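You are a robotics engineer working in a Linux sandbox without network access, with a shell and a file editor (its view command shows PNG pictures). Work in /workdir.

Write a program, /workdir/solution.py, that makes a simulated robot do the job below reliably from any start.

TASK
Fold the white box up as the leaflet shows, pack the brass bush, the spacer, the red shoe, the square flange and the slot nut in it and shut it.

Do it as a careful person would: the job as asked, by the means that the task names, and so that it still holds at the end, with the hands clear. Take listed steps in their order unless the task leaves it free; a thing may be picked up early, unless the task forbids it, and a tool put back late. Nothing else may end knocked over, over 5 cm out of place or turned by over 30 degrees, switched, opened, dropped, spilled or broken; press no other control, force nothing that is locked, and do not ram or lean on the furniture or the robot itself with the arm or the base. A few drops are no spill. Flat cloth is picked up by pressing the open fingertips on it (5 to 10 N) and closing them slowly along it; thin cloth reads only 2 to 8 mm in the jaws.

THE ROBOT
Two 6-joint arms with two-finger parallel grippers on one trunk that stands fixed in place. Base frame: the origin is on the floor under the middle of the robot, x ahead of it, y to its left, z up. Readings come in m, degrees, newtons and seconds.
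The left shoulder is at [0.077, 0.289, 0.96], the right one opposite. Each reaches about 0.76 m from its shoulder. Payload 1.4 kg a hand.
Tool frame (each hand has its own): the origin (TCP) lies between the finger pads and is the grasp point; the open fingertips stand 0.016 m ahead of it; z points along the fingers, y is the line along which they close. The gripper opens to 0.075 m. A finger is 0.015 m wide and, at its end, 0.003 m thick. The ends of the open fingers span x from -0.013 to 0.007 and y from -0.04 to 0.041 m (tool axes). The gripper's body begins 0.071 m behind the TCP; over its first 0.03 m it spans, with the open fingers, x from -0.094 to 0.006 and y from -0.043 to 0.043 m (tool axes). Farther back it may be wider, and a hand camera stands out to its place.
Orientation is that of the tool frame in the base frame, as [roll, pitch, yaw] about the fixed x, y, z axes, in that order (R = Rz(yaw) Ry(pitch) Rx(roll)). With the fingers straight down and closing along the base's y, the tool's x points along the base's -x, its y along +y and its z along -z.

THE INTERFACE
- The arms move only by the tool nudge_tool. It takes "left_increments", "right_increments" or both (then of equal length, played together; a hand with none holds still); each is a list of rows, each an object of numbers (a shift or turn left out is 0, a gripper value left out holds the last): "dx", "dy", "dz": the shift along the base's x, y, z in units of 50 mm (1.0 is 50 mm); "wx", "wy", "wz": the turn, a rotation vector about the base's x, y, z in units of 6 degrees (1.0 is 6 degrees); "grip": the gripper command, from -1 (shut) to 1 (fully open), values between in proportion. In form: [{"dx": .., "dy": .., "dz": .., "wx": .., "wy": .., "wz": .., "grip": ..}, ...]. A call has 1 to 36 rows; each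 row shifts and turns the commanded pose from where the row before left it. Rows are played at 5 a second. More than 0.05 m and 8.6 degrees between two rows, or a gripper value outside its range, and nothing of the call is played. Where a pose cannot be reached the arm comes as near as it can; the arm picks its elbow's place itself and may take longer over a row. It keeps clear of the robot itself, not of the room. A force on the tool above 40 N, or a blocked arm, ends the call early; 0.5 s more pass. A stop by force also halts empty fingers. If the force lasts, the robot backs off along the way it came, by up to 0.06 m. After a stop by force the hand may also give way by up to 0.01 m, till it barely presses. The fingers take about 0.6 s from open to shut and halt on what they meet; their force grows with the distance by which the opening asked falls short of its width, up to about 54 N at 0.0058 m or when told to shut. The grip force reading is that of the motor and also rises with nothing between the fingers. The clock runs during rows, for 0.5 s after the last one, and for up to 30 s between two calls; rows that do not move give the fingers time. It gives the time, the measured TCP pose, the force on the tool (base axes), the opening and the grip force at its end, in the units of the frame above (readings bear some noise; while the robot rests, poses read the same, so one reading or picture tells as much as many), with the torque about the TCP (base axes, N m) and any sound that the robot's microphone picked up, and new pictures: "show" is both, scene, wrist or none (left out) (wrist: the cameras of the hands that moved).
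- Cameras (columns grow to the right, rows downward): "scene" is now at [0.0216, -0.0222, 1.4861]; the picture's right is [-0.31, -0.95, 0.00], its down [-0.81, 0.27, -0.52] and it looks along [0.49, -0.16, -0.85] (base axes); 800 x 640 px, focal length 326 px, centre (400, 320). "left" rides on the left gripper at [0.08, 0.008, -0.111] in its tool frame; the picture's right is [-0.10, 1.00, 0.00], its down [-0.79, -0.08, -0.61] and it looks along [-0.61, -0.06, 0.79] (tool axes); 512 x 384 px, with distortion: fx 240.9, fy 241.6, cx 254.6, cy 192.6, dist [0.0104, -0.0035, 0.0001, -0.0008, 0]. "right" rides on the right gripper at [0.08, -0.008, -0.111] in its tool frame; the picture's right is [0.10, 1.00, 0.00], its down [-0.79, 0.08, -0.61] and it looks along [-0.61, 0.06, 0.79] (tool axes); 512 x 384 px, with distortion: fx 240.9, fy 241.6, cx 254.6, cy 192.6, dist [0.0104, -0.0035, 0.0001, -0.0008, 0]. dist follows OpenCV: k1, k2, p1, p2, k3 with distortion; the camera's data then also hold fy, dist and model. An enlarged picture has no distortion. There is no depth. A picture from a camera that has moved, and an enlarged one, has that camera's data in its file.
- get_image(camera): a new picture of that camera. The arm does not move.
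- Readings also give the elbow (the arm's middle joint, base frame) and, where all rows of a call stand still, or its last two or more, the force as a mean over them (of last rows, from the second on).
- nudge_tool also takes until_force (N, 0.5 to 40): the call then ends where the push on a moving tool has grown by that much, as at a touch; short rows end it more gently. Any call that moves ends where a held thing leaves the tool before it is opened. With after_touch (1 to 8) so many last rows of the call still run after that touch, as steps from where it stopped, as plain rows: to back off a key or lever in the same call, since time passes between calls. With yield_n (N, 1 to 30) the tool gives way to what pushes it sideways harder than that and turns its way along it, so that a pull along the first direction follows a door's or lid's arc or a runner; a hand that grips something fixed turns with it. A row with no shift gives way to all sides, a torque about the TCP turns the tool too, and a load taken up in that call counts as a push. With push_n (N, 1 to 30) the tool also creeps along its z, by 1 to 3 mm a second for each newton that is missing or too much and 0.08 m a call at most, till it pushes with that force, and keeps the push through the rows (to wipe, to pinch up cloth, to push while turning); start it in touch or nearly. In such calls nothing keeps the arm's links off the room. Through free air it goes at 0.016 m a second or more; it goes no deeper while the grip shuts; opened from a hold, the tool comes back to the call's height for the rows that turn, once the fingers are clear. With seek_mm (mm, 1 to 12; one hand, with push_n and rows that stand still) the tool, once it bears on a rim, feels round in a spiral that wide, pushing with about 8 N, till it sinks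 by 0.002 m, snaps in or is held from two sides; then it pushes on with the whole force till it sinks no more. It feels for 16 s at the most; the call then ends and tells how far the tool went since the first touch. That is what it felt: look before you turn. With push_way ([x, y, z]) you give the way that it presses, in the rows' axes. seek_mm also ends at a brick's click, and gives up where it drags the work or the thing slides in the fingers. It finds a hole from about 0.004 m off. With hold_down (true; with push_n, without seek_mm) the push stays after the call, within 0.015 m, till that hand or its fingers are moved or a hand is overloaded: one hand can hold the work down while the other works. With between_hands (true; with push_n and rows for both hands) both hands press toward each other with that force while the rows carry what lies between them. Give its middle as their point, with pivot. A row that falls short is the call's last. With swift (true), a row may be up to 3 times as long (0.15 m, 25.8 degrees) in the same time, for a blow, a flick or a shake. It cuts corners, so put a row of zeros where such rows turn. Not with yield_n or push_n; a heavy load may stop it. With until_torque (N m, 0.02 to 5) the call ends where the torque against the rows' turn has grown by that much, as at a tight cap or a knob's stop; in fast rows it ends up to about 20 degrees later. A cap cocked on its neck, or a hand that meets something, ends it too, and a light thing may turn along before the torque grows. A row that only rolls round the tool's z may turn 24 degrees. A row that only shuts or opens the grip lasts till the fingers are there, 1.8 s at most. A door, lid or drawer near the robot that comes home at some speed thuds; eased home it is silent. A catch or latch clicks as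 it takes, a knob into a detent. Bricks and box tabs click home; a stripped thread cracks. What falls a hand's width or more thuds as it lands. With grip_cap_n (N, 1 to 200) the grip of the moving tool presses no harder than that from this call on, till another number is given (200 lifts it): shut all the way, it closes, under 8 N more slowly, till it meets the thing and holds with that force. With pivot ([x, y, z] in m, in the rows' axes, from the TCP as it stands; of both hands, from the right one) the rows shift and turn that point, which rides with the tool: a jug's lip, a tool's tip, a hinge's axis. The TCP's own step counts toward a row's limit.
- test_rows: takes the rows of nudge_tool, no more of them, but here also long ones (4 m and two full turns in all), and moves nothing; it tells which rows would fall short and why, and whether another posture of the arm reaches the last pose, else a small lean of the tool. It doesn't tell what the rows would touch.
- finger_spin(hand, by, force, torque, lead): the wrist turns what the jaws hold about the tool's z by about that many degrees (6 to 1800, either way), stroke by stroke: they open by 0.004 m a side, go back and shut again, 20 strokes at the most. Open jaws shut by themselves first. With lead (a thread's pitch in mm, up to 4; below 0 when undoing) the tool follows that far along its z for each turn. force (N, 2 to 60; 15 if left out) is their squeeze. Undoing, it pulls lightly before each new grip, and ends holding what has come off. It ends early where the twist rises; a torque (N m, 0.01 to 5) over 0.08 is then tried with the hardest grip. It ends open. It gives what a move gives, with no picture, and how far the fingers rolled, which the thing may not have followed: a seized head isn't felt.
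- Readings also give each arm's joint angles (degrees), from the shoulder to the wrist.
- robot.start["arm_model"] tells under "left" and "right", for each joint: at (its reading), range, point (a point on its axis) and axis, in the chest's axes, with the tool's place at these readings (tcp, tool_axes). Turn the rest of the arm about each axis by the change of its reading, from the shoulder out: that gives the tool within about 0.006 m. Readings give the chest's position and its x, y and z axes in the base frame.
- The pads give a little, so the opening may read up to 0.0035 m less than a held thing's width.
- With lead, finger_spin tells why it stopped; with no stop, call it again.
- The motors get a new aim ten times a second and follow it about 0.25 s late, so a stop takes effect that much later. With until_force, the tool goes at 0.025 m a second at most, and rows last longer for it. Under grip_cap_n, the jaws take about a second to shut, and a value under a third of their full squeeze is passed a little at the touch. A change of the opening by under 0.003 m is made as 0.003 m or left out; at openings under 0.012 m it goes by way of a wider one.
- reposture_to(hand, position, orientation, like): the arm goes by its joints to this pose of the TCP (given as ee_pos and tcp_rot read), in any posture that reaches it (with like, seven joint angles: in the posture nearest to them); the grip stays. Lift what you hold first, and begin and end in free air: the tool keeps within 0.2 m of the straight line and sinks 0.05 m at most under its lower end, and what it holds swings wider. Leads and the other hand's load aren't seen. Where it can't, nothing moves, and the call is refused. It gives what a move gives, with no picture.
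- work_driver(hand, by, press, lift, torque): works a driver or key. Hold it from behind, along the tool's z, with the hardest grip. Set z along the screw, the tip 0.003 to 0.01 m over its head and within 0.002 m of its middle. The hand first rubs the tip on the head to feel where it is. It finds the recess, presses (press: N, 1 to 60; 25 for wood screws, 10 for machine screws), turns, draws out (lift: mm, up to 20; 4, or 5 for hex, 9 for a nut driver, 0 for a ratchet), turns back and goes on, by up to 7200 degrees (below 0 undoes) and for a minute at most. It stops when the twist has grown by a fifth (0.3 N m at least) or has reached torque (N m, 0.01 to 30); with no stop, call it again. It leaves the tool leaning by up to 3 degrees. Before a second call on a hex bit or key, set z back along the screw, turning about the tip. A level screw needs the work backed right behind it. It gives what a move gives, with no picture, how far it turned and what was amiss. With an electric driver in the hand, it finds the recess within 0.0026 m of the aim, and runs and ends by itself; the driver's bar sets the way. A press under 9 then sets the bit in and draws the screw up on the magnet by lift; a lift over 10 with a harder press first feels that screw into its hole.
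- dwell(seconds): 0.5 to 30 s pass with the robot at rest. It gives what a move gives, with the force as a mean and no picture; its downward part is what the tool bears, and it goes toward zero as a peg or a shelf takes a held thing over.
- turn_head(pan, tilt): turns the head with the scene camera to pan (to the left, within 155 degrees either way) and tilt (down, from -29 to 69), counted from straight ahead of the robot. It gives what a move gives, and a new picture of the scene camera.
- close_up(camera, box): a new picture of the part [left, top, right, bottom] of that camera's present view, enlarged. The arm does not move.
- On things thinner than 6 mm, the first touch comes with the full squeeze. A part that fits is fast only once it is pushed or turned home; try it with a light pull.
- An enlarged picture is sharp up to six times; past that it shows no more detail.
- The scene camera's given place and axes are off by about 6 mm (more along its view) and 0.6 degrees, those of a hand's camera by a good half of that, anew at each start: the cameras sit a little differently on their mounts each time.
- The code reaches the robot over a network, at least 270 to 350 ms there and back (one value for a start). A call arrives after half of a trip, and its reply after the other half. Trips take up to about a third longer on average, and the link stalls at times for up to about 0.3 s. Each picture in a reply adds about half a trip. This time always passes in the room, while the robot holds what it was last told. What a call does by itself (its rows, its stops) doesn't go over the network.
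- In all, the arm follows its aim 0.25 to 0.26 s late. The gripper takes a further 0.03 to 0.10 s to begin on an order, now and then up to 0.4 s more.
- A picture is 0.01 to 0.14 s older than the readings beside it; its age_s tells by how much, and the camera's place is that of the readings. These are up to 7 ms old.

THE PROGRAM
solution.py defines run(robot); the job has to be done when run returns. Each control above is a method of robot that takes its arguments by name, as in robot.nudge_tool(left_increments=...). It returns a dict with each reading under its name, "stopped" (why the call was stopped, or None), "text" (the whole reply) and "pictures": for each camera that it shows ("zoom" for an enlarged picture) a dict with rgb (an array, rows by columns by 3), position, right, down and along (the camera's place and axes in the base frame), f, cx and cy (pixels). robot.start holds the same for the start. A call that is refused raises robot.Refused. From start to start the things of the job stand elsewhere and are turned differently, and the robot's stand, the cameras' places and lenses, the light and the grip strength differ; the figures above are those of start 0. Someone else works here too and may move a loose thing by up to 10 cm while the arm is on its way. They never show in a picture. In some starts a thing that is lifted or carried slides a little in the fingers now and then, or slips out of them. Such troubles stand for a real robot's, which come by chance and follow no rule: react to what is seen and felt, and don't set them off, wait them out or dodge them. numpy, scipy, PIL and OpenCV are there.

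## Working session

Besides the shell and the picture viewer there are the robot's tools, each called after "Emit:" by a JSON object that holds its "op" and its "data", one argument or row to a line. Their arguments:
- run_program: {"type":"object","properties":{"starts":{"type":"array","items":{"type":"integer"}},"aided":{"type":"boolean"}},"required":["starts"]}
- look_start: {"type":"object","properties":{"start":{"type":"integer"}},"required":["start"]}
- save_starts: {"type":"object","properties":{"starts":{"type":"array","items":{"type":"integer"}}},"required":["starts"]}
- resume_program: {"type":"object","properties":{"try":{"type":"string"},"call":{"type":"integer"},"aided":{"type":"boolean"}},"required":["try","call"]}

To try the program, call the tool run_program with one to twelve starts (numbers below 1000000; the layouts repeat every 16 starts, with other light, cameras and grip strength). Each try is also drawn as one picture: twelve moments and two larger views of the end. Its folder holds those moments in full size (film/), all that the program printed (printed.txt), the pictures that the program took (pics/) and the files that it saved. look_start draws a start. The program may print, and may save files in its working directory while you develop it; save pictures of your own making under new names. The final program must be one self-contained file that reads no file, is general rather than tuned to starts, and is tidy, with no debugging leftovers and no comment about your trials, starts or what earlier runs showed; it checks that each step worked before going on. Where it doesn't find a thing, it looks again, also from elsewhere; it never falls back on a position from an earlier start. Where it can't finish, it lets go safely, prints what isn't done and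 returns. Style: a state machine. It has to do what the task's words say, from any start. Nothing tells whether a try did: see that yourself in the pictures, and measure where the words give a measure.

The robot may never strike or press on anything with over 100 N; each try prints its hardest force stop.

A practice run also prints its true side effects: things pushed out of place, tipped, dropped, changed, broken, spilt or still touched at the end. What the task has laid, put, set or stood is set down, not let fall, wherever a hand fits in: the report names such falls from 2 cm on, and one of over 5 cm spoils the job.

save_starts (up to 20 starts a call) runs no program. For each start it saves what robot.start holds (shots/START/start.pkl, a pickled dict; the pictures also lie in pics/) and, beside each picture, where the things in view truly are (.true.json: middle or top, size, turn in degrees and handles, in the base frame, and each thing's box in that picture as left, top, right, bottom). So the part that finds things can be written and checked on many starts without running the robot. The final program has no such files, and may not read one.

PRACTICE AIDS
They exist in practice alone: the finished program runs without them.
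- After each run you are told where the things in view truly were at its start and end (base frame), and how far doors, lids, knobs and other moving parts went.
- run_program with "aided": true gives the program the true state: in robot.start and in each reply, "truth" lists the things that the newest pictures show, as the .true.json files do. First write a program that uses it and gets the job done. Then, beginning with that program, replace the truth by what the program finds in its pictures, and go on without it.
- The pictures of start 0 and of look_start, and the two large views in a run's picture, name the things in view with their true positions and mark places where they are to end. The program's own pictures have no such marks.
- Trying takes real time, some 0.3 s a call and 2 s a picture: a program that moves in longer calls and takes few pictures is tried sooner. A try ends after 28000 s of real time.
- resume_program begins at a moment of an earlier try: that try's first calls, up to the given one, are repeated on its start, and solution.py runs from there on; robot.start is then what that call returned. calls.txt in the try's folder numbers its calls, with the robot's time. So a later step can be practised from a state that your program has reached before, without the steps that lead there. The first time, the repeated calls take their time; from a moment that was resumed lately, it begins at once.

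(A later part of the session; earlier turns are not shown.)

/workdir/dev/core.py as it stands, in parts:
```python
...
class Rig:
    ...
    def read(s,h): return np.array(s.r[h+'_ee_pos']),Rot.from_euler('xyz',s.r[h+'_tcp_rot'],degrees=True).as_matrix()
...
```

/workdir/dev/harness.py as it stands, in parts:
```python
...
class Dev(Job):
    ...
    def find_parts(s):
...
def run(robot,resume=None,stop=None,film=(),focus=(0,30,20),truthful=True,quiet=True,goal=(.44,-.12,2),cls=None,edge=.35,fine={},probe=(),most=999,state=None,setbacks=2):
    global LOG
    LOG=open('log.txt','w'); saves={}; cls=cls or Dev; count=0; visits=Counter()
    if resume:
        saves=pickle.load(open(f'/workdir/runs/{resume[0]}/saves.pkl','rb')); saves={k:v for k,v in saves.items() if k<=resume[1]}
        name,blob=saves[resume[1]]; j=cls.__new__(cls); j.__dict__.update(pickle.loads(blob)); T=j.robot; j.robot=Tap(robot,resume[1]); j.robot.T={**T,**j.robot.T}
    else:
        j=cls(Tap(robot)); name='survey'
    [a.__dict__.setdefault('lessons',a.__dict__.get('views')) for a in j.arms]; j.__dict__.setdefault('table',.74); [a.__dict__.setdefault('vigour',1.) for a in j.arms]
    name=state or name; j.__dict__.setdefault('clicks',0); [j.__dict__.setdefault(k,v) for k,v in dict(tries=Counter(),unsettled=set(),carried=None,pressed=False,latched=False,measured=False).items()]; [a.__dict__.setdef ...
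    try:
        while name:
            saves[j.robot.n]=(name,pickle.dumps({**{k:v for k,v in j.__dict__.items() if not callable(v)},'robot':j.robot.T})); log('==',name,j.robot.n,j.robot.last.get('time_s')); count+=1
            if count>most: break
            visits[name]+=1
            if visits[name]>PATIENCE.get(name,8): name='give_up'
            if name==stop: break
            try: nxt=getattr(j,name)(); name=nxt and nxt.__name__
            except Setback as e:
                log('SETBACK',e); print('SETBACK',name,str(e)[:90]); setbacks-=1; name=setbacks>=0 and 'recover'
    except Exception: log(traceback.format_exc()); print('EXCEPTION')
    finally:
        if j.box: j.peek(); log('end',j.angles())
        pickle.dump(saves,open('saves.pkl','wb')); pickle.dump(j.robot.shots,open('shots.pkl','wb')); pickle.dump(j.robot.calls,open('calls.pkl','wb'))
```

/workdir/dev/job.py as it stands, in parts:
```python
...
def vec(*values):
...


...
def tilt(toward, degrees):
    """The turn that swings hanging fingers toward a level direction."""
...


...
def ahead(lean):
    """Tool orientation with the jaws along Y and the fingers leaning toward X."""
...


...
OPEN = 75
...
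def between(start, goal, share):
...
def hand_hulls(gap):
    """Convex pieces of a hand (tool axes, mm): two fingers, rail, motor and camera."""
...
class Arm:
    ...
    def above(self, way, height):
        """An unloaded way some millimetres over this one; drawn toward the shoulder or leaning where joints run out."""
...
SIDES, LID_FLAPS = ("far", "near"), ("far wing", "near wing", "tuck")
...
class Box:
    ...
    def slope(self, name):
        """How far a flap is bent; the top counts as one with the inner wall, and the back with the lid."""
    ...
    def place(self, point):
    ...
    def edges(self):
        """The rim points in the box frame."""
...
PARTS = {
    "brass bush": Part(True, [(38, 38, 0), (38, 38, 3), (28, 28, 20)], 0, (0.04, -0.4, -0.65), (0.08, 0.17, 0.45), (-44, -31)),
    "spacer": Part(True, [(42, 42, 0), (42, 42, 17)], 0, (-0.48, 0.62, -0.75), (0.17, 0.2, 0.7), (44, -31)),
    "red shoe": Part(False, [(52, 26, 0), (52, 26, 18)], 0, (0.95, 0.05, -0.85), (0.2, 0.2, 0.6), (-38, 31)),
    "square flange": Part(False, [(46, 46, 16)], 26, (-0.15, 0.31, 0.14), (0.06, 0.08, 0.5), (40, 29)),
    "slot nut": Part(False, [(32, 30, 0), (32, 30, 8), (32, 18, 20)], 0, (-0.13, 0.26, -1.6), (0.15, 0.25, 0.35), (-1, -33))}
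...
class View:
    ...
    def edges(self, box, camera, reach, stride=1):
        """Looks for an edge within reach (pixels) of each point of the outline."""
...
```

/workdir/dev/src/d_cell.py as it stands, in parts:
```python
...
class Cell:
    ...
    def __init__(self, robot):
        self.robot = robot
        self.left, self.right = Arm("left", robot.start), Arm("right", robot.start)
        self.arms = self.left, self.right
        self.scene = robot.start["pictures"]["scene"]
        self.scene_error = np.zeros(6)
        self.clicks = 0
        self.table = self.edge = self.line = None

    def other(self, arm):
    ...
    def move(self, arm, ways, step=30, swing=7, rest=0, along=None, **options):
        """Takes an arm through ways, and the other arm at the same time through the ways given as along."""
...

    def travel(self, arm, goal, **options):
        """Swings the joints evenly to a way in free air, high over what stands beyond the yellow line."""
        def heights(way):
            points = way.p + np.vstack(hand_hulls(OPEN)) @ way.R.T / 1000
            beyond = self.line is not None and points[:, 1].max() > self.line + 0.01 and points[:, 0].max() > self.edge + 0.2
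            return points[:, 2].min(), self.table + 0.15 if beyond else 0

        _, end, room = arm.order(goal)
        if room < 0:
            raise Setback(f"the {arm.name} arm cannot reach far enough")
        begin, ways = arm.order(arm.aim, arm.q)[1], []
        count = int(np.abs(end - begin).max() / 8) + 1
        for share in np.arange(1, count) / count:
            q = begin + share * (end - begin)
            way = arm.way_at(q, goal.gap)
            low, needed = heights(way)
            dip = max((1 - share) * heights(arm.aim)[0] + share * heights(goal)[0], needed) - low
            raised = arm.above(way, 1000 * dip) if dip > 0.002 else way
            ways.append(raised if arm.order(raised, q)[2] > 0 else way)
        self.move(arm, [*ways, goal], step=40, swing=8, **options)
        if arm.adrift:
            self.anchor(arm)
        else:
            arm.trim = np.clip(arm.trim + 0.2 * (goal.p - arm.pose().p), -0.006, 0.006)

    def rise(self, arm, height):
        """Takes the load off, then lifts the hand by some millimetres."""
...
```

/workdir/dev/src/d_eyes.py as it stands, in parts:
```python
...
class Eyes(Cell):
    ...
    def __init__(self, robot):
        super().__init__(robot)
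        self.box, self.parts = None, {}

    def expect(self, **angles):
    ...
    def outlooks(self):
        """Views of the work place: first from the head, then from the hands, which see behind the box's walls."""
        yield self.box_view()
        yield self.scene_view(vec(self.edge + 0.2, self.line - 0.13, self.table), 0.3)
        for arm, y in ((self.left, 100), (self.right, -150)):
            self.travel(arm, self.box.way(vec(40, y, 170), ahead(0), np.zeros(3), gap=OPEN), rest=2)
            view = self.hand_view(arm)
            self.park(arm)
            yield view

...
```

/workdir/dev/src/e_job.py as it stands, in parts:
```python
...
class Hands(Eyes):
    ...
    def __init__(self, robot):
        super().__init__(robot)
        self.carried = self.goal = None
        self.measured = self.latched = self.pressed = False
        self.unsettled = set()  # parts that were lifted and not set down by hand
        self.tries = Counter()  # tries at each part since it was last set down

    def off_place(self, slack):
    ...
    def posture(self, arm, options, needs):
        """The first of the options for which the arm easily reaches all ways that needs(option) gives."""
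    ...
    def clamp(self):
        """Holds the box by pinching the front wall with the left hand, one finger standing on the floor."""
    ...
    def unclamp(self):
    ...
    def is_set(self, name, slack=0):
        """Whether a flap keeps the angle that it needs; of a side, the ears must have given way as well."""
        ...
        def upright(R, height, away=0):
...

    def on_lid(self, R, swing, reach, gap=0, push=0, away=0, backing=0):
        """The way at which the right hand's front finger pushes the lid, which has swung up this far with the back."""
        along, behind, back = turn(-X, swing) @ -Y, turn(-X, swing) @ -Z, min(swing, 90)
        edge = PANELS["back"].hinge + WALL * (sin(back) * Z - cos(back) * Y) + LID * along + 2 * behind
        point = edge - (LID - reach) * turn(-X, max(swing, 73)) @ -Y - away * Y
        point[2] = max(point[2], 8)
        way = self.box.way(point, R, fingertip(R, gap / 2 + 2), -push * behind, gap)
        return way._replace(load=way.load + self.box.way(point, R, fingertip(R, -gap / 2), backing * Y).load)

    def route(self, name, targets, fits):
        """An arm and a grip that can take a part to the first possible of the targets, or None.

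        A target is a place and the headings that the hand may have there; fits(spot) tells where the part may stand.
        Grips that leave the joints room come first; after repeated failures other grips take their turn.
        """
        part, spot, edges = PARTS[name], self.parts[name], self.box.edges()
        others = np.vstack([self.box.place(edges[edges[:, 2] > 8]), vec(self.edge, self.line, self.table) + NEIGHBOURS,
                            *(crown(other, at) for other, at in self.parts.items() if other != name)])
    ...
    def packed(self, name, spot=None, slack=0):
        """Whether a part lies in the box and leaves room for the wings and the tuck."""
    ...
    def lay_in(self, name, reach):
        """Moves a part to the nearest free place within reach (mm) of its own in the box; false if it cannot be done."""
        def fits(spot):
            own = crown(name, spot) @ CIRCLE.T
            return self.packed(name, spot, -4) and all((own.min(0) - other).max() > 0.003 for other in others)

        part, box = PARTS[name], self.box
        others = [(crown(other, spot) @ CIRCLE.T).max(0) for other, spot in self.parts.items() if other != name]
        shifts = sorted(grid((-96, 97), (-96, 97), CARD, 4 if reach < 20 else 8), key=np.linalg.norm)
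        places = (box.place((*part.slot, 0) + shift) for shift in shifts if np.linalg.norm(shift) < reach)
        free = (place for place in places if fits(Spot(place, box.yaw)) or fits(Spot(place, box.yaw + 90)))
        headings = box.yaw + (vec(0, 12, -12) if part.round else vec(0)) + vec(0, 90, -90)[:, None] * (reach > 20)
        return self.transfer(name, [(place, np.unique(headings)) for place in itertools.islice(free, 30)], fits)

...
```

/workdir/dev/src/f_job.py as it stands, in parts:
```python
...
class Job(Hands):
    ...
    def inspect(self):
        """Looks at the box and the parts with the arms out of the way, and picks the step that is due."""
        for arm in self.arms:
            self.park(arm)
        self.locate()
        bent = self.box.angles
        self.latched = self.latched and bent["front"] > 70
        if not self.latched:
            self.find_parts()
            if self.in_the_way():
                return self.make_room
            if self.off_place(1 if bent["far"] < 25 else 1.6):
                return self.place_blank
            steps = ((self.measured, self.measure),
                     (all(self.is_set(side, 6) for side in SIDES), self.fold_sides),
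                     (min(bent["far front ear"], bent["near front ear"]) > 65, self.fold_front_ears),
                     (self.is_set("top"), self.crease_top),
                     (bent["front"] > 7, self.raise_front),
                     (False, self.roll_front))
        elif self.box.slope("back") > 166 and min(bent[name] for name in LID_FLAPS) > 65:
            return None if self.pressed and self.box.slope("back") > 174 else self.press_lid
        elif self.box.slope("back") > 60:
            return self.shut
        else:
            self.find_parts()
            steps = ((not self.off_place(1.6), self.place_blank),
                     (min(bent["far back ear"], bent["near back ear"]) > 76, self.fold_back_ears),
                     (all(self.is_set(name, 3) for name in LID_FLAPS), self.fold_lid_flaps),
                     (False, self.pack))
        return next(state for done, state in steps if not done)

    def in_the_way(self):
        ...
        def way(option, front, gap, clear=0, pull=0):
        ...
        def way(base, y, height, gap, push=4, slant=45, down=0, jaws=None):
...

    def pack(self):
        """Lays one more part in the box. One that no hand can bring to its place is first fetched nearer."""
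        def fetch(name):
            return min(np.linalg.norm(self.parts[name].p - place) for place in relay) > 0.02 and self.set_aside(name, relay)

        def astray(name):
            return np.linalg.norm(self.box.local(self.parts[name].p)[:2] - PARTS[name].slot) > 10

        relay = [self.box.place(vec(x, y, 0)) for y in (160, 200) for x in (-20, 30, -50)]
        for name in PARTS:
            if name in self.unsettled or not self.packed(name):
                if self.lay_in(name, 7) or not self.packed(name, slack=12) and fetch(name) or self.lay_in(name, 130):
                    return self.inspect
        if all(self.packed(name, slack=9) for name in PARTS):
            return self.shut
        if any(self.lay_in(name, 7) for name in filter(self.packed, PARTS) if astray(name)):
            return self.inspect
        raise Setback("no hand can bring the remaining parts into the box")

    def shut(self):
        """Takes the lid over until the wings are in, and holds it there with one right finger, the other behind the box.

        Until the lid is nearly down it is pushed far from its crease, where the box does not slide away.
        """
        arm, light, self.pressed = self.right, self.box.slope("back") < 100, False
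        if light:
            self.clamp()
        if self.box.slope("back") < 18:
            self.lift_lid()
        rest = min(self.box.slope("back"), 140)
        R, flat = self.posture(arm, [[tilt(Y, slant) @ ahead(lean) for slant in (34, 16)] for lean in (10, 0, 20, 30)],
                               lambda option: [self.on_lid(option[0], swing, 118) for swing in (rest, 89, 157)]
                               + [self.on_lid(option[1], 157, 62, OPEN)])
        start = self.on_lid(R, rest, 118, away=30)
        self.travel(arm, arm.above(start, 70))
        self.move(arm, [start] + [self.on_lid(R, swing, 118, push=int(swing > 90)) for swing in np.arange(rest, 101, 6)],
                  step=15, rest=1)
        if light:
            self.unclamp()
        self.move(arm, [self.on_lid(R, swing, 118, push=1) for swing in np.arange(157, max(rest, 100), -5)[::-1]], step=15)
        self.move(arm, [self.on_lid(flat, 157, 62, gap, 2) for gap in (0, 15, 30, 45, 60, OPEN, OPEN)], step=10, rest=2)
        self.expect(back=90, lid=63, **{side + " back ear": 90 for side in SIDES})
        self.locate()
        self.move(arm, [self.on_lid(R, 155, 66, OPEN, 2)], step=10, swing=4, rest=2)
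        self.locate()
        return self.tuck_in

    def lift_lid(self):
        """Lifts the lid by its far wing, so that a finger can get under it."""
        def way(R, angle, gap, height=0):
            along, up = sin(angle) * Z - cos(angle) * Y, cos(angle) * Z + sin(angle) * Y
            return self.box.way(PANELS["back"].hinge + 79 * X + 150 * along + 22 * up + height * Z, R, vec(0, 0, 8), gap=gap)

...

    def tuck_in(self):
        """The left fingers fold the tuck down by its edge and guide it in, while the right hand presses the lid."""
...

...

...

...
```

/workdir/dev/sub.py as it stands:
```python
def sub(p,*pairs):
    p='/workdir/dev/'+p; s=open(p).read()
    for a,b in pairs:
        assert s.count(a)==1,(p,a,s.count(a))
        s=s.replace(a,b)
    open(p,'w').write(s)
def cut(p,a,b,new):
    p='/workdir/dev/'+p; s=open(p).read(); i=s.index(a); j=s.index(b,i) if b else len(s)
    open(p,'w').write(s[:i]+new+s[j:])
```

```bash
cd /workdir/dev; python3 - <<'EOF'
exec(open('/workdir/dev/sub.py').read())
sub('src/d_cell.py',
('''        self.table = self.edge = self.line = None
''','''        self.table = self.edge = self.line = self.box = None
'''),
('''    def travel(self, arm, goal, **options):
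        """Swings the joints evenly to a way in free air, high over what stands beyond the yellow line."""
        def heights(way):
            points = way.p + np.vstack(hand_hulls(OPEN)) @ way.R.T / 1000
            beyond = self.line is not None and points[:, 1].max() > self.line + 0.01 and points[:, 0].max() > self.edge + 0.2
            return points[:, 2].min(), self.table + 0.15 if beyond else 0
''','''    def headroom(self, low, high):
        """The height that a hand of this extent keeps over the raised lid and over the things beyond the line."""
        heights = [0]
        if self.line is not None and high[1] > self.line + 0.01 and high[0] > self.edge + 0.2:
            heights.append(self.table + 0.15)
        if self.box and 15 < self.box.slope("back") < 100:
            rim = self.box.place(self.box.edges())
            heights.extend(rim[((rim > low - 0.02) & (rim < high + 0.02))[:, :2].all(1), 2] + 0.015)
        return max(heights)

    def travel(self, arm, goal, **options):
        """Swings the joints evenly to a way in free air, high over what stands in between."""
        def heights(way):
            points = way.p + np.vstack(hand_hulls(OPEN)) @ way.R.T / 1000
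            return points[:, 2].min(), self.headroom(points.min(0), points.max(0))
'''))
sub('src/d_eyes.py',
('self.box, self.parts = None, {}','self.parts = {}'),
('''for arm, y in ((self.left, 100), (self.right, -150)):
            self.travel(arm, self.box.way(vec(40, y, 170),''','''for arm, y, z in ((self.left, 100, 170), (self.right, -120, 200)):
            self.travel(arm, self.box.way(vec(40, y, z),'''))
sub('src/e_job.py',
('self.measured = self.latched = self.pressed = False','self.measured = self.latched = self.erected = self.filled = self.pressed = False'),
('vec(0, 90, -90)[:, None] * (reach > 20)','vec(0, -90)[:, None] * (reach > 20)'),
('''    def route(self, name''','''    def stand_lid(self, R):
        """Gets the right fingers under the edge of the lifted lid and pushes it a little past upright."""
        rest = min(self.box.slope("back"), 140)
        start = self.on_lid(R, rest, 118, away=30)
        arc = [self.on_lid(R, swing, 118, push=int(swing > 90)) for swing in np.arange(rest, 101, 6)]
        self.travel(self.right, self.right.above(start, 70))
        self.move(self.right, [start, *arc], step=15, rest=1)

    def route(self, name'''))
sub('src/f_job.py',
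('''        self.latched = self.latched and bent["front"] > 70
''','''        swing, self.latched = self.box.slope("back"), self.latched and bent["front"] > 70
'''),
('''        elif self.box.slope("back") > 166 and min(bent[name] for name in LID_FLAPS) > 65:
            return None if self.pressed and self.box.slope("back") > 174 else self.press_lid
        elif self.box.slope("back") > 60:
            return self.shut
        else:
            self.find_parts()
            steps = ((not self.off_place(1.6), self.place_blank),
                     (min(bent["far back ear"], bent["near back ear"]) > 76, self.fold_back_ears),
                     (all(self.is_set(name, 3) for name in LID_FLAPS), self.fold_lid_flaps),
                     (False, self.pack))
        return next(state for done, state in steps if not done)
''','''        elif swing < 15:
            steps = ((not self.off_place(1.6), self.place_blank),
                     (min(bent["far back ear"], bent["near back ear"]) > 76, self.fold_back_ears),
                     (all(self.is_set(name, 3) for name in LID_FLAPS), self.fold_lid_flaps),
                     (False, self.raise_back))
        else:
            steps = ((self.erected, self.raise_back),
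                     (self.filled and swing > 60, self.pack),
                     (swing > 166 and min(bent[name] for name in LID_FLAPS) > 65, self.shut),
                     (self.pressed and swing > 174, self.press_lid))
        return next((state for done, state in steps if not done), None)
'''),
('''    def pack(self):
''','''    def raise_back(self):
        """Stands the back wall up, first by the lid and then from behind. Let go, it springs half way back."""
        arm = self.right
        self.clamp()
        if self.box.slope("back") < 15:
            self.lift_lid()
        R = self.posture(arm, [tilt(Y, 34) @ ahead(lean) for lean in (10, 0, 20, 30)],
                         lambda R: [self.on_lid(R, 20, 118), self.on_lid(R, 89, 118), self.on_lid(R, 90, -10)])
        self.stand_lid(R)
        self.move(arm, [self.on_lid(R, swing, reach, push=push) for swing, reach, push in (
            (98, 60, 1), (94, 10, 2), (90, -10, 3), (90, -10, 6))], step=15, rest=3)
        self.move(arm, [self.on_lid(R, 90, 10)] + [self.on_lid(R, swing, 118) for swing in range(90, 35, -6)]
                  + [self.on_lid(R, 36, 118, away=30)], step=15)
        self.rise(arm, 70)
        self.unclamp()
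        self.erected = True
        self.expect(back=42, lid=4)
        return self.inspect

    def pack(self):
'''),
('''        relay = [self.box.place''','''        self.find_parts()
        relay = [self.box.place'''),
('''        if all(self.packed(name, slack=9) for name in PARTS):
            return self.shut
''','''        self.filled = all(self.packed(name, slack=9) for name in PARTS)
        if self.filled:
            return self.shut
'''),
('''        arm, light, self.pressed = self.right, self.box.slope("back") < 100, False
        if light:
            self.clamp()
        if self.box.slope("back") < 18:
            self.lift_lid()
        rest = min(self.box.slope("back"), 140)
''','''        arm, rest, self.pressed = self.right, min(self.box.slope("back"), 140), False
'''),
('''        start = self.on_lid(R, rest, 118, away=30)
        self.travel(arm, arm.above(start, 70))
        self.move(arm, [start] + [self.on_lid(R, swing, 118, push=int(swing > 90)) for swing in np.arange(rest, 101, 6)],
                  step=15, rest=1)
        if light:
            self.unclamp()
''','''        if rest < 100:
            self.clamp()
        self.stand_lid(R)
        if rest < 100:
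            self.unclamp()
'''))
# move lift_lid before raise_back's use (skills file)
s=open('src/f_job.py').read(); a=s.index('    def lift_lid'); b=s.index('    def tuck_in'); blk=s[a:b]
open('src/f_job.py','w').write(s[:a]+s[b:])
sub('src/e_job.py',('    def on_lid(self',blk+'    def on_lid(self'))
sub('harness.py',("dict(tries=Counter(),","dict(erected=False,filled=False,tries=Counter(),"))
EOF
python3 -c "import harness"; grep -n "^== " ../runs/122_start50/log.txt | tr '\n' ' ' | cut -c1-1500; grep -h -A1 "lift_lid:.*g30" ../runs/12[0-2]*/log.txt | grep locate | cut -c1-150
```

```text
1:== survey 0 0.0 3:== inspect 21 49.3 6:== make_room 24 49.3 16:== inspect 35 76.7 19:== make_room 39 81.3 29:== inspect 50 110.8 32:== make_room 54 115.3 42:== inspect 65 147.2 45:== make_room 69 152.0 55:== inspect 80 182.7 58:== place_blank 84 187.6 62:== inspect 89 208.9 65:== place_blank 93 213.1 73:== inspect 104 244.6 76:== measure 109 253.2 77:== inspect 135 318.6 80:== fold_sides 138 318.6 141:== inspect 217 519.3 144:== fold_front_ears 222 529.3 160:== inspect 244 592.6 163:== crease_inner 249 603.5 178:== inspect 268 664.6 181:== roll_front 273 675.7 192:== inspect 291 721.5 197:== fold_back_ears 298 734.1 213:== inspect 318 794.0 216:== fold_lid_flaps 323 804.5 237:== inspect 350 883.3 240:== fold_lid_flaps 354 889.8 251:== inspect 366 924.2 254:== fold_lid_flaps 370 931.3 279:== inspect 398 1007.5 282:== fold_lid_flaps 402 1014.1 303:== inspect 426 1080.6 306:== pack 430 1084.6 317:== inspect 442 1113.7 320:== pack 446 1119.8 330:== inspect 457 1150.7 333:== pack 461 1155.3 343:== inspect 472 1181.6 346:== pack 476 1187.5 356:== inspect 487 1216.5 358:== pack 491 1222.3 368:== inspect 502 1253.8 370:== pack 506 1260.1 371:== shut 506 1260.1 388:== tuck_in 528 1334.4 396:==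 inspect 535 1351.0 398:== press_lid 538 1359.8 400:== inspect 541 1374.6 
589 locate [397.5 -94.4] -0.7 [0.97]  nB=86 | top~189/180 fF~83/90 nF~96/90
591 locate [ 414.1 -128.3] 3.3 [0.92]  nB=86 fB=85 | top~189/181 fF~97/90 nF~-62/90
511 locate [ 437.8 -115. ] -0.5 [0.97] box[ 1 -7  1] -1  | top~188/181 fF~84/90
614 locate [ 401.7 -104.4] -3.0 [0.94] box[-3 -6  1] -0 fB=86 nB=87 | top~189/180 fF~84/90
485 locate [ 411.1 -106.9] 2.4 [0.95] box[1 9 1] -0  | top~188/180
```

```bash
cd /workdir; cat > solution.py <<'EOF'
import sys; sys.path.insert(0,'/workdir/dev'); import harness
def run(robot): harness.run(robot,most=110,setbacks=6,film=('raise_back',),focus=(0,-60,60))
EOF
```

```text
(no output)
```

Emit:
{"op": "run_program", "data": {
  "starts": [54,55,48,49],
  "aided": true
}}

```text
start 54: the program ran to its end; ended at 1550 s after 637 calls; force stops 0; side effects: none; picture: runs/127_start54/film.png
truly, at the start (base frame, m): white box middle [0.412, -0.195, 0.742], turned 163.0 degrees; brass bush middle [0.505, 0.029, 0.75], turned -16.0 degrees; white box inside top [0.411, -0.196, 0.743], turned 163.0 degrees; spacer middle [0.567, 0.123, 0.748], turned 50.0 degrees; red shoe middle [0.521, -0.039, 0.752], turned 9.0 degrees; square flange middle [0.466, 0.123, 0.748], turned -84.0 degrees; slot nut middle [0.365, -0.013, 0.752], turned -46.0 degrees; black collet nut middle [0.339, 0.479, 0.752], turned 0.0 degrees; white box right side middle [0.305, -0.163, 0.742], turned to 0.0 degrees (shut 90.0, open 0.0); black collet nut middle [0.339, 0.394, 0.752], turned 0.0 degrees; white box right back ear middle [0.275, -0.264, 0.741], turned to 0.0 degrees (shut 90.0, open 0.0); white box back wall middle [0.381, -0.297, 0.741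], turned to 0.0 degrees (shut 90.0, open 0.0); white box right front ear middle [0.336, -0.06, 0.742], turned to -0.0 degrees (shut 90.0, open 0.0); white box front wall middle [0.442, -0.093, 0.741], turned to -0.0 degrees (shut 90.0, open 0.0); spring collet middle [0.459, 0.364, 0.762], turned 0.0 degrees; white box wall top middle [0.45, -0.066, 0.741], turned to -0.0 degrees (shut 90.0, open 0.0)
truly, at the end (base frame, m): white box middle [0.422, -0.091, 0.741], turned -177.0 degrees; brass bush middle [0.381, -0.123, 0.753], turned -16.0 degrees; white box inside top [0.422, -0.093, 0.743], turned -177.0 degrees; spacer middle [0.467, -0.117, 0.751], turned 41.0 degrees; red shoe middle [0.384, -0.06, 0.752], turned -176.0 degrees; square flange middle [0.46, -0.057, 0.751], turned -87.0 degrees; slot nut middle [0.425, -0.126, 0.753], turned 4.0 degrees; black collet nut middle [0.339, 0.479, 0.752], turned 0.0 degrees; black collet nut middle [0.339, 0.394, 0.752], turned 0.0 degrees; black collet nut middle [0.339, 0.309, 0.752], turned 0.0 degrees; yellow marker ring middle [0.339, 0.699, 0.747], turned 0.0 degrees; spring collet middle [0.459, 0.364, 0.762], turned 0.0 degrees; spring collet middle [0.459, 0.309, 0.762], turned 0.0 degrees; collet stand middle [0.459, 0.309, 0.748], turned -90.0 degrees; countersink middle [0.559, 0.364, 0.788], turned 0.0 degrees; spring collet middle [0.459, 0.254, 0.762], turned 0.0 degrees
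truly, parts that move: white box right side turns from 90 (shut) to 0 (open) degrees: 0 at the start, 0 to 161.2 on the way, 89.2 at the end; white box right back ear turns from 90 (shut) to 0 (open) degrees: 0 at the start, -78.7 to 159.3 on the way, 89.4 at the end; white box back wall turns from 90 (shut) to 0 (open) degrees: 0 at the start, -0.4 to 90.5 on the way, 87.4 at the end; white box right front ear turns from 90 (shut) to 0 (open) degrees: -0 at the start, -78.8 to 154.9 on the way, 89.6 at the end; white box front wall turns from 90 (shut) to 0 (open) degrees: -0 at the start, -0.1 to 90.6 on the way, 89.4 at the end; white box wall top turns from 90 (shut) to 0 (open) degrees: -0 at the start, -0.1 to 142.4 on the way, 90.7 at the end; white box left side turns from 90 (shut) to 0 (open) degrees: -0 at the start, -0 to 151.6 on the way, 89.2 at the end; white box right lid wing turns from 90 (shut) to 0 (open) degrees: 0 at the start, 0 to 172 on the way, 97.4 at the end
SETBACK make_room the square flange is no longer in its place

start 55: the program ran to its end; ended at 1840 s after 744 calls; force stops 1, the hardest at 40 N; side effects: none; picture: runs/127_start55/film.png
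truly, at the start (base frame, m): white box middle [0.342, -0.155, 0.741], turned -166.0 degrees; brass bush middle [0.438, 0.231, 0.75], turned -85.0 degrees; white box inside top [0.343, -0.157, 0.743], turned -166.0 degrees; spacer middle [0.276, 0.083, 0.748], turned -139.0 degrees; red shoe middle [0.55, 0.161, 0.749], turned -103.0 degrees; square flange middle [0.328, 0.235, 0.748], turned -97.0 degrees; slot nut middle [0.357, 0.159, 0.75], turned -176.0 degrees; white box wall top middle [0.311, -0.025, 0.741], turned to -0.0 degrees (shut 90.0, open 0.0); white box front wall middle [0.317, -0.052, 0.741], turned to -0.0 degrees (shut 90.0, open 0.0); white box inner wall middle [0.304, 0.002, 0.741], turned to 0.0 degrees (shut 90.0, open 0.0); white box right front ear middle [0.209, -0.077, 0.741], turned to -0.0 degrees (shut 90.0, open 0.0); white box right side middle [0.234, -0.181, 0.741], turned to 0.0 degrees (shut 90.0, open 0.0); white box left front ear middle [0.425, -0.025, 0.741], turned to -0.0 degrees (shut 90.0, open 0.0); spring collet middle [0.409, 0.404, 0.762], turned 0.0 degrees; twist drill middle [0.509, 0.404, 0.802], turned 0.0 degrees; white box left side middle [0.45, -0.129, 0.741], turned to 0.0 degrees (shut 90.0, open 0.0)
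truly, at the end (base frame, m): white box middle [0.384, -0.106, 0.741], turned 180.0 degrees; brass bush middle [0.338, -0.135, 0.753], turned -88.0 degrees; white box inside top [0.384, -0.108, 0.743], turned 180.0 degrees; spacer middle [0.427, -0.137, 0.751], turned -52.0 degrees; red shoe middle [0.346, -0.075, 0.752], turned -1.0 degrees; square flange middle [0.426, -0.076, 0.751], turned -91.0 degrees; slot nut middle [0.383, -0.138, 0.753], turned -180.0 degrees; black collet nut middle [0.289, 0.459, 0.752], turned 0.0 degrees; black collet nut middle [0.289, 0.544, 0.752], turned 0.0 degrees; spring collet middle [0.409, 0.514, 0.762], turned 0.0 degrees; black collet nut middle [0.289, 0.629, 0.752], turned 0.0 degrees; spring collet middle [0.409, 0.459, 0.762], turned 0.0 degrees; spring collet middle [0.409, 0.404, 0.762], turned 0.0 degrees; collet stand middle [0.409, 0.459, 0.748], turned -90.0 degrees; countersink middle [0.509, 0.514, 0.788], turned 0.0 degrees; edge finder middle [0.509, 0.459, 0.801], turned 0.0 degrees
truly, parts that move: white box wall top turns from 90 (shut) to 0 (open) degrees: -0 at the start, -0 to 137.3 on the way, 91.5 at the end; white box front wall turns from 90 (shut) to 0 (open) degrees: -0 at the start, -0.1 to 90.6 on the way, 89.4 at the end; white box inner wall turns from 90 (shut) to 0 (open) degrees: 0 at the start, -0.2 to 109.1 on the way, 87.9 at the end; white box right front ear turns from 90 (shut) to 0 (open) degrees: -0 at the start, -75.7 to 156 on the way, 89.6 at the end; white box right side turns from 90 (shut) to 0 (open) degrees: 0 at the start, 0 to 160.3 on the way, 89.3 at the end; white box left front ear turns from 90 (shut) to 0 (open) degrees: -0 at the start, -71.8 to 150.4 on the way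, 89.6 at the end; white box left side turns from 90 (shut) to 0 (open) degrees: 0 at the start, 0 to 159.4 on the way, 89.8 at the end; white box right lid wing turns from 90 (shut) to 0 (open) degrees: 0 at the start, 0 to 172 on the way, 95.1 at the end
SETBACK place_blank a move was stopped (stopped in row 9 (right hand): the force on the tool passed its limit 
SETBACK fold_sides the box has left its place
SETBACK fold_sides the box has left its place

start 48: the program ran to its end; ended at 199 s after 88 calls; force stops 0; side effects: none; picture: runs/127_start48/film.png
truly, at the start (base frame, m): white box middle [0.467, -0.279, 0.741], turned 169.0 degrees; brass bush middle [0.462, -0.057, 0.75], turned -96.0 degrees; white box inside top [0.466, -0.281, 0.743], turned 169.0 degrees; spacer middle [0.469, 0.146, 0.748], turned -168.0 degrees; red shoe middle [0.529, -0.047, 0.749], turned -159.0 degrees; square flange middle [0.462, 0.038, 0.748], turned -134.0 degrees; slot nut middle [0.66, 0.035, 0.75], turned -171.0 degrees; white box right side middle [0.357, -0.258, 0.741], turned to -0.0 degrees (shut 90.0, open 0.0); white box right back ear middle [0.338, -0.362, 0.741], turned to 0.0 degrees (shut 90.0, open 0.0); white box right front ear middle [0.378, -0.153, 0.741], turned to -0.0 degrees (shut 90.0, open 0.0); white box back wall middle [0.447, -0.384, 0.741], turned to -0.0 degrees (shut 90.0, open 0.0); white box front wall middle [0.486, -0.175, 0.741], turned to -0.0 degrees (shut 90.0, open 0.0); white box wall top middle [0.492, -0.147, 0.741], turned to -0.0 degrees (shut 90.0, open 0.0); white box right lid wing middle [0.328, -0.467, 0.741], turned to 0.0 degrees (shut 90.0, open 0.0); black collet nut middle [0.439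, 0.429, 0.752], turned 0.0 degrees; white box inner wall middle [0.497, -0.12, 0.741], turned to -0.0 degrees (shut 90.0, open 0.0)
truly, at the end (base frame, m): white box middle [0.467, -0.279, 0.741], turned 169.0 degrees; brass bush middle [0.584, 0.114, 0.75], turned -75.0 degrees; white box inside top [0.466, -0.281, 0.743], turned 169.0 degrees; spacer middle [0.469, 0.146, 0.748], turned -168.0 degrees; red shoe middle [0.521, 0.117, 0.749], turned -159.0 degrees; square flange middle [0.427, 0.114, 0.756], turned -180.0 degrees; slot nut middle [0.66, 0.035, 0.75], turned -171.0 degrees; white box right lid wing middle [0.328, -0.467, 0.741], turned to 0.0 degrees (shut 90.0, open 0.0); white box right back ear middle [0.338, -0.362, 0.741], turned to 0.0 degrees (shut 90.0, open 0.0); black collet nut middle [0.439, 0.429, 0.752], turned 0.0 degrees; white box lid flap middle [0.41, -0.577, 0.741], turned to 0.0 degrees (shut 90.0, open 0.0); white box lid middle [0.428, -0.483, 0.741], turned to -0.0 degrees (shut 90.0, open 0.0); black collet nut middle [0.439, 0.344, 0.752], turned 0.0 degrees; white box back wall middle [0.447, -0.384, 0.741], turned to -0.0 degrees (shut 90.0, open 0.0); yellow marker ring middle [0.439, 0.649, 0.747], turned 0.0 degrees; white box right side middle [0.357, -0.258, 0.741], turned to -0.0 degrees (shut 90.0, open 0.0)
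truly, parts that move: white box right side turns from 90 (shut) to 0 (open) degrees: -0 at the start, -0 to -0 on the way, -0 at the end; white box right back ear turns from 90 (shut) to 0 (open) degrees: 0 at the start, 0 to 0 on the way, 0 at the end; white box right front ear turns from 90 (shut) to 0 (open) degrees: -0 at the start, -0 to -0 on the way, -0 at the end; white box back wall turns from 90 (shut) to 0 (open) degrees: -0 at the start, -0 to -0 on the way, -0 at the end; white box front wall turns from 90 (shut) to 0 (open) degrees: -0 at the start, -0 to -0 on the way, -0 at the end; white box wall top turns from 90 (shut) to 0 (open) degrees: -0 at the start, -0 to -0 on the way, -0 at the end; white box right lid wing turns from 90 (shut) to 0 (open) degrees: 0 at the start, 0 to 0 on the way, 0 at the end; white box inner wall turns from 90 (shut) to 0 (open) degrees: -0 at the start, -0 to -0 on the way, -0 at the end
SETBACK make_room no hand can move the slot nut aside
SETBACK make_room no hand can move the slot nut aside
SETBACK make_room no hand can move the slot nut aside
SETBACK make_room no hand can move the slot nut aside
SETBACK make_room no hand can move the slot nut aside
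SETBACK make_room no hand can move the slot nut aside
SETBACK make_room no hand can move the slot nut aside

start 49: the program ran to its end; ended at 1576 s after 606 calls; force stops 0; side effects: none; picture: runs/127_start49/film.png
truly, at the start (base frame, m): white box middle [0.419, -0.306, 0.741], turned 168.0 degrees; brass bush middle [0.586, -0.112, 0.75], turned -172.0 degrees; white box inside top [0.419, -0.308, 0.743], turned 168.0 degrees; spacer middle [0.608, 0.077, 0.748], turned -112.0 degrees; red shoe middle [0.462, 0.112, 0.749], turned -104.0 degrees; square flange middle [0.448, -0.062, 0.748], turned -89.0 degrees; slot nut middle [0.492, 0.02, 0.75], turned 65.0 degrees; black collet nut middle [0.339, 0.429, 0.752], turned 0.0 degrees; black collet nut middle [0.339, 0.344, 0.752], turned 0.0 degrees; black collet nut middle [0.339, 0.259, 0.752], turned 0.0 degrees; white box right side middle [0.31, -0.283, 0.741], turned to 0.0 degrees (shut 90.0, open 0.0); spring collet middle [0.459, 0.314, 0.762], turned 0.0 degrees; white box right front ear middle [0.333, -0.178, 0.741], turned to -0.0 degrees (shut 90.0, open 0.0); white box right back ear middle [0.288, -0.386, 0.741], turned to 0.0 degrees (shut 90.0, open 0.0); spring collet middle [0.459, 0.259, 0.762], turned 0.0 degrees; white box front wall middle [0.441, -0.202, 0.741], turned to -0.0 degrees (shut 90.0, open 0.0)
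truly, at the end (base frame, m): white box middle [0.417, -0.141, 0.741], turned 179.0 degrees; brass bush middle [0.376, -0.171, 0.753], turned -20.0 degrees; white box inside top [0.417, -0.143, 0.743], turned 179.0 degrees; spacer middle [0.462, -0.173, 0.751], turned -99.0 degrees; red shoe middle [0.379, -0.107, 0.752], turned -2.0 degrees; square flange middle [0.459, -0.112, 0.751], turned -91.0 degrees; slot nut middle [0.415, -0.173, 0.753], turned -1.0 degrees; black collet nut middle [0.339, 0.429, 0.752], turned 0.0 degrees; yellow marker ring middle [0.339, 0.649, 0.747], turned 0.0 degrees; black collet nut middle [0.339, 0.344, 0.752], turned 0.0 degrees; red marker ring middle [0.339, 0.739, 0.747], turned 0.0 degrees; black collet nut middle [0.339, 0.259, 0.752], turned 0.0 degrees; spring collet middle [0.459, 0.314, 0.762], turned 0.0 degrees; white box right back ear middle [0.356, -0.218, 0.766], turned to 89.4 degrees (shut 90.0, open 0.0); spring collet middle [0.459, 0.259, 0.762], turned 0.0 degrees; bare collet chuck middle [0.459, 0.769, 0.789], turned -86.0 degrees
truly, parts that move: white box right side turns from 90 (shut) to 0 (open) degrees: 0 at the start, 0 to 161.2 on the way, 89.7 at the end; white box right front ear turns from 90 (shut) to 0 (open) degrees: -0 at the start, -78.9 to 153.4 on the way, 89.6 at the end; white box right back ear turns from 90 (shut) to 0 (open) degrees: 0 at the start, -78.8 to 162.1 on the way, 89.4 at the end; white box front wall turns from 90 (shut) to 0 (open) degrees: -0 at the start, -0.1 to 90.6 on the way, 89.4 at the end; white box wall top turns from 90 (shut) to 0 (open) degrees: -0 at the start, -0 to 143.4 on the way, 94.3 at the end; white box back wall turns from 90 (shut) to 0 (open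) degrees: -0 at the start, -0.7 to 90.5 on the way, 87.3 at the end; white box right lid wing turns from 90 (shut) to 0 (open) degrees: 0 at the start, 0 to 172 on the way, 97.5 at the end; white box lid turns from 90 (shut) to 0 (open) degrees: 0 at the start, -0.5 to 93.5 on the way, 93.5 at the end
```

```bash
cd /workdir/runs; sed -n '1,/SETBACK/p' 127_start48/log.txt | cut -c1-170 | tail -52; for s in 54 55 49; do echo; sed -n '/== raise_back/,/== pack/p' 127_start$s/log.txt | cut -c1-170; done
```

```text
== survey 0 0.0
6 locate [ 461.4 -274.6] -11.0 [1.0] box[ 6 -3  1] 0  | 
== inspect 21 46.2
22 locate [ 461.2 -274.6] -11.0 [1.0] box[ 7 -3  1] 0  | 
24 parts [0.99, 0.09, 0.7, 0.39, 0.04, 0.72, 0.77, 1.0, 0.99] 
== make_room 24 46.2
route square flange ('left', 21, 0, 46, 0) 2.8
26 square flange [0.99] [-1.5  0.9 -0.3] 0
27 transfer:1382 l [-38 287  35] [-95 324  35] g68.0/0 F [ 1  1 -3] ft2 box[ 7 -3  1] 0   
28 square flange [0.99] [-1.3 -0.  -0.9] 0
29 transfer:1382 l [-37 286   5] [-94 324   5] g68.0/0 F [ 0  0 -2] ft2 box[ 7 -3  1] 0   
30 transfer:1383 l [-47 293   3] [-85 318   3] g45.2/54 F [0 0 0] ft2 box[ 7 -3  1] 0   
31 transfer:1388 l [-48 293  63] [-85 318  63] g45.2/54 F [0 0 4] ft4 box[ 7 -3  1] 0   
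33 set_down:1398 l [-112  354   12] [-121  398   12] g45.2/54 F [  4   0 -16] ft14 box[ 7 -3  1] 0   
34 set_down:1400 l [-110  348   14] [-121  402   14] g55.1/0 F [  5   0 -20] ft1 box[ 7 -3  1] 0   
== inspect 35 76.1
37 locate [ 461.4 -274.6] -11.0 [1.0] box[ 6 -3  1] 0  | 
39 parts [0.99, 0.09, 0.7, 0.38, 0.04, 0.71, 0.76, 0.81, 1.0]  TILT square flange 22
== make_room 39 80.7
route slot nut None 3.1
route red shoe ('right', 35, 0, 21, 20) 1.7
41 red shoe [1.0] [ 1.9 -1.   1.3] -1
42 transfer:1382 r [ 32 218  38] [  7 258  38] g47.9/0 F [ 3  2 -6] ft1 box[ 6 -3  1] 0   
43 red shoe [1.0] [ 1.6 -1.6  1.1] -1
44 transfer:1382 r [ 33 217  11] [  8 258  11] g47.9/0 F [ 4  3 -8] ft2 box[ 6 -3  1] 0   
45 transfer:1383 r [ 26 227   9] [ 13 248   9] g25.2/54 F [ 3  2 -5] ft2 box[ 6 -3  1] 0   
46 transfer:1388 r [ 25 226  68] [ 11 247  68] g25.2/54 F [0 0 1] ft3 box[ 6 -3  1] 0   
48 set_down:1398 r [ -9 388  11] [-22 410  11] g25.2/54 F [ 3  3 -8] ft5 box[ 6 -3  1] 0   
49 set_down:1400 r [ -7 381   6] [-25 412   6] g35.4/0 F [ 1  1 -3] ft1 box[ 6 -3  1] 0   
== inspect 50 111.3
52 locate [ 461.1 -274.6] -11.0 [1.0] box[ 7 -3  1] 0  | 
54 parts [1.0, 0.09, 0.0, 0.39, 0.04, 0.72, 0.92, 0.81, 1.0]  TILT square flange 22
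== make_room 54 117.5
route slot nut None 1.9
route brass bush ('left', 21, 0, -42, -20) 1.6
56 brass bush [0.97] [-0.6  0.6 -0.6] 0
57 transfer:1382 l [-64 192  34] [-34 244  34] g60.2/0 F [ 1  0 -2] ft1 box[ 7 -3  1] 0   
58 brass bush [0.93] [ 0.1  0.3 -0.1] 0
59 transfer:1382 l [-33 243   6] [-64 191   7] g60.2/0 F [ 1  0 -2] ft2 box[ 7 -3  1] 0   
60 transfer:1383 l [-54 206   6] [-40 228   6] g26.5/54 F [ 1  0 -2] ft2 box[ 7 -3  1] 0   
61 transfer:1388 l [-56 208  63] [-43 231  63] g26.5/54 F [-1  1  5] ft3 box[ 7 -3  1] 0   
63 set_down:1398 l [ 36 395   4] [ 40 421   4] g26.5/54 F [ 1  0 -1] ft3 box[ 7 -3  1] 0   
64 set_down:1400 l [ 38 389   4] [ 43 425   4] g36.7/0 F [ 0  0 -2] ft5 box[ 7 -3  1] 0   
== inspect 65 149.2
67 locate [ 461.3 -274.6] -11.0 [1.0] box[ 6 -3  1] 0  | 
69 parts [0.1, 0.09, 0.0, 0.39, 0.06, 0.84, 0.73, 0.91, 0.8, 1.0]  TILT square flange 22
== make_room 69 154.1
route slot nut None 1.4
SETBACK no hand can move the slot nut aside

== raise_back 512 1212.8
514 by l [428.8 -98. ] 4.1 [0.95] box[-4  1  2] 1  | 
515 clamp:1093 l [ 0 74  5] [ 0 83  5] g9.3/8 F [0 0 1] ft4 box[-4  2  2] -0 top=88  
516 clamp:1096 l [ 1 72  2] [ 1 82  2] g9.3/7 F [ -1   1 -12] ft13 box[-4  2  1] -0 top=88  
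518 by r [425.3 -95.5] 4.3 [0.86]   | 
519 lift_lid:1305 r [  80 -237   16] g2.3/33 F [0 1 1] ft1 box[-1  0  2] -0 inner=92 fW=96  
520 lift_lid:1306 r [  78 -142  133] g3.6/8 F [-1  4  4] ft3 box[-1  1  4] -0 tilt2 fW=93 lid=5  
521 lift_lid:1307 r [  65 -197   92] [  95 -198   94] g30.2/0 F [ 1  0 -3] ft1 box[-3 -1  2] -1 fW=94  
524 locate [423.4 -98.1] 2.8 [0.97]  fB=85 | top~188/181
527 stand_lid:1328 r [ -1 -74 165] g0.0 F [0 0 2] ft3 box[-1  1  2] 0 lid=22  
529 raise_back:1654 r [  1 -81  47] g0.0 F [ 1  9 -7] ft8  back=90 fB=90 lid=10 nB=90  
531 raise_back:1656 r [   1 -269   83] g0.0 F [0 0 0] ft5 box[-1  2  1] 0 tuck=55 lid=8  
533 unclamp:1100 l [ 3 67  4] [ 3 91  4] g24.3/0 F [0 0 2] ft3 box[0 2 1] 0 inner=90  
534 unclamp:1101 l [  5 175  89] [  4 199  89] g24.3/0 F [-1  0  3] ft2 box[0 2 1] 0   
== inspect 534 1284.4
537 locate [424.5 -97.1] 3.2 [0.94]   | 
== pack 537 1292.4

== raise_back 614 1491.7
616 by l [ 380.2 -113.7] -1.1 [0.95] box[ 5 -3  2] 0 top=87 | 
617 clamp:1093 l [-1 72  6] [-1 82  6] g9.2/17 F [ 0  0 -1] ft4 box[ 5 -4  2] 0   
618 clamp:1096 l [ 1 71  6] [ 1 81  6] g9.6/13 F [  0   0 -15] ft15 box[ 5 -4  1] 0   
620 by r [ 378.6 -111.9] -1.0 [0.92] box[ 7 -5  1] 0  | 
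621 lift_lid:1305 r [  82 -237   18] g2.8/9 F [ 0  0 -2] ft2 box[ 7 -5  2] 0 top=87 fW=95  
622 lift_lid:1306 r [  79 -137  139] g3.2/11 F [-1  4  2] ft4 box[ 6 -4  5] -1 tilt3 front=90 fW=94 lid=5  
623 lift_lid:1307 r [  64 -200   91] [  95 -200   93] g30.4/0 F [ 1 -1 -4] ft1 box[ 5 -4  1] -1 front=90 lid=-2  
626 locate [ 378.4 -112.2] -1.9 [0.97] box[ 5 -4  1] -0 nB=86 fB=85 | top~188/180 fF~84/90
629 stand_lid:1328 r [  0 -75 166] g0.0 F [0 0 1] ft3 box[ 6 -4  2] -0 tilt1 lid=11  
631 raise_back:1654 r [  0 -79  47] g0.0 F [ 0  7 -6] ft9 box[ 6 -3  1] 1 top=88 back=90 lid=0 fB=90 nB=90  
633 raise_back:1656 r [   1 -267   86] g0.0 F [ 0  1 -3] ft3 box[ 6 -3  1] 1 inner=92 tuck=68  
635 unclamp:1100 l [ 1 66  6] [ 0 90  6] g24.0/0 F [0 0 1] ft3 box[ 7 -3  1] 1 inner=90  
636 unclamp:1101 l [  2 178  90] [  2 202  90] g24.0/0 F [-1  0  3] ft2 box[ 7 -3  1] 1   
== inspect 636 1564.4
639 locate [ 380.  -110.9] -1.3 [0.94] box[ 5 -4  1] 0  | 
== pack 639 1572.8

== raise_back 475 1212.0
477 by l [ 413.8 -140.7] -0.9 [0.9] box[ 6 -4  2] -1  | 
478 clamp:1093 l [ 1 72  8] [ 1 81  8] g9.0/19 F [ 0  0 -1] ft7 box[ 6 -4  2] -0 top=88  
479 clamp:1096 l [ 3 71  9] [ 3 80  9] g9.0/20 F [  0   0 -18] ft21 box[ 6 -4  2] -0   
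481 by r [ 413.7 -139.9] -1.0 [0.91] box[ 6 -5  2] -0  | 
482 lift_lid:1305 r [  81 -236   21] g2.9/8 F [ 1  0 -6] ft3 box[ 6 -5  2] -1 inner=91 top=89 fW=96  
483 lift_lid:1306 r [  79 -137  139] g3.8/7 F [0 3 1] ft3 box[ 5 -5  6] -1 tilt3 inner=90 front=90 top=91 fW=94 lid=4  
484 lift_lid:1307 r [  64 -199   91] [  94 -199   93] g30.1/0 F [ 0 -1 -2] ft1 box[ 4 -6  2] -2 front=90 lid=7  
487 locate [ 413.6 -142.5] -2.2 [0.97] box[ 5 -3  2] -1  | top~189/180 fF~83/90
490 stand_lid:1328 r [  0 -65 167] g0.0 F [0 0 1] ft3 box[ 6 -3  3] -1 tilt1 inner=88 top=92 lid=24  
492 raise_back:1654 r [  2 -81  47] g0.0 F [ 0  9 -7] ft13 box[ 6 -3  1] -1 back=90 fB=90 lid=10 nB=90  
494 raise_back:1656 r [   2 -264   83] g0.0 F [-1 -3  4] ft4 box[ 6 -2  2] -1 inner=87 top=93 lid=10  
496 unclamp:1100 l [-1 68  6] [-1 92  6] g24.0/0 F [0 0 1] ft3 box[ 6 -2  1] 0 inner=86  
497 unclamp:1101 l [  0 178  89] [ -1 202  90] g24.0/0 F [-1  0  2] ft5 box[ 6 -2  1] 0   
== inspect 497 1287.1
500 locate [ 414.2 -142.2] -2.0 [0.94] box[ 5 -3  1] -0  | 
== pack 500 1295.2
```

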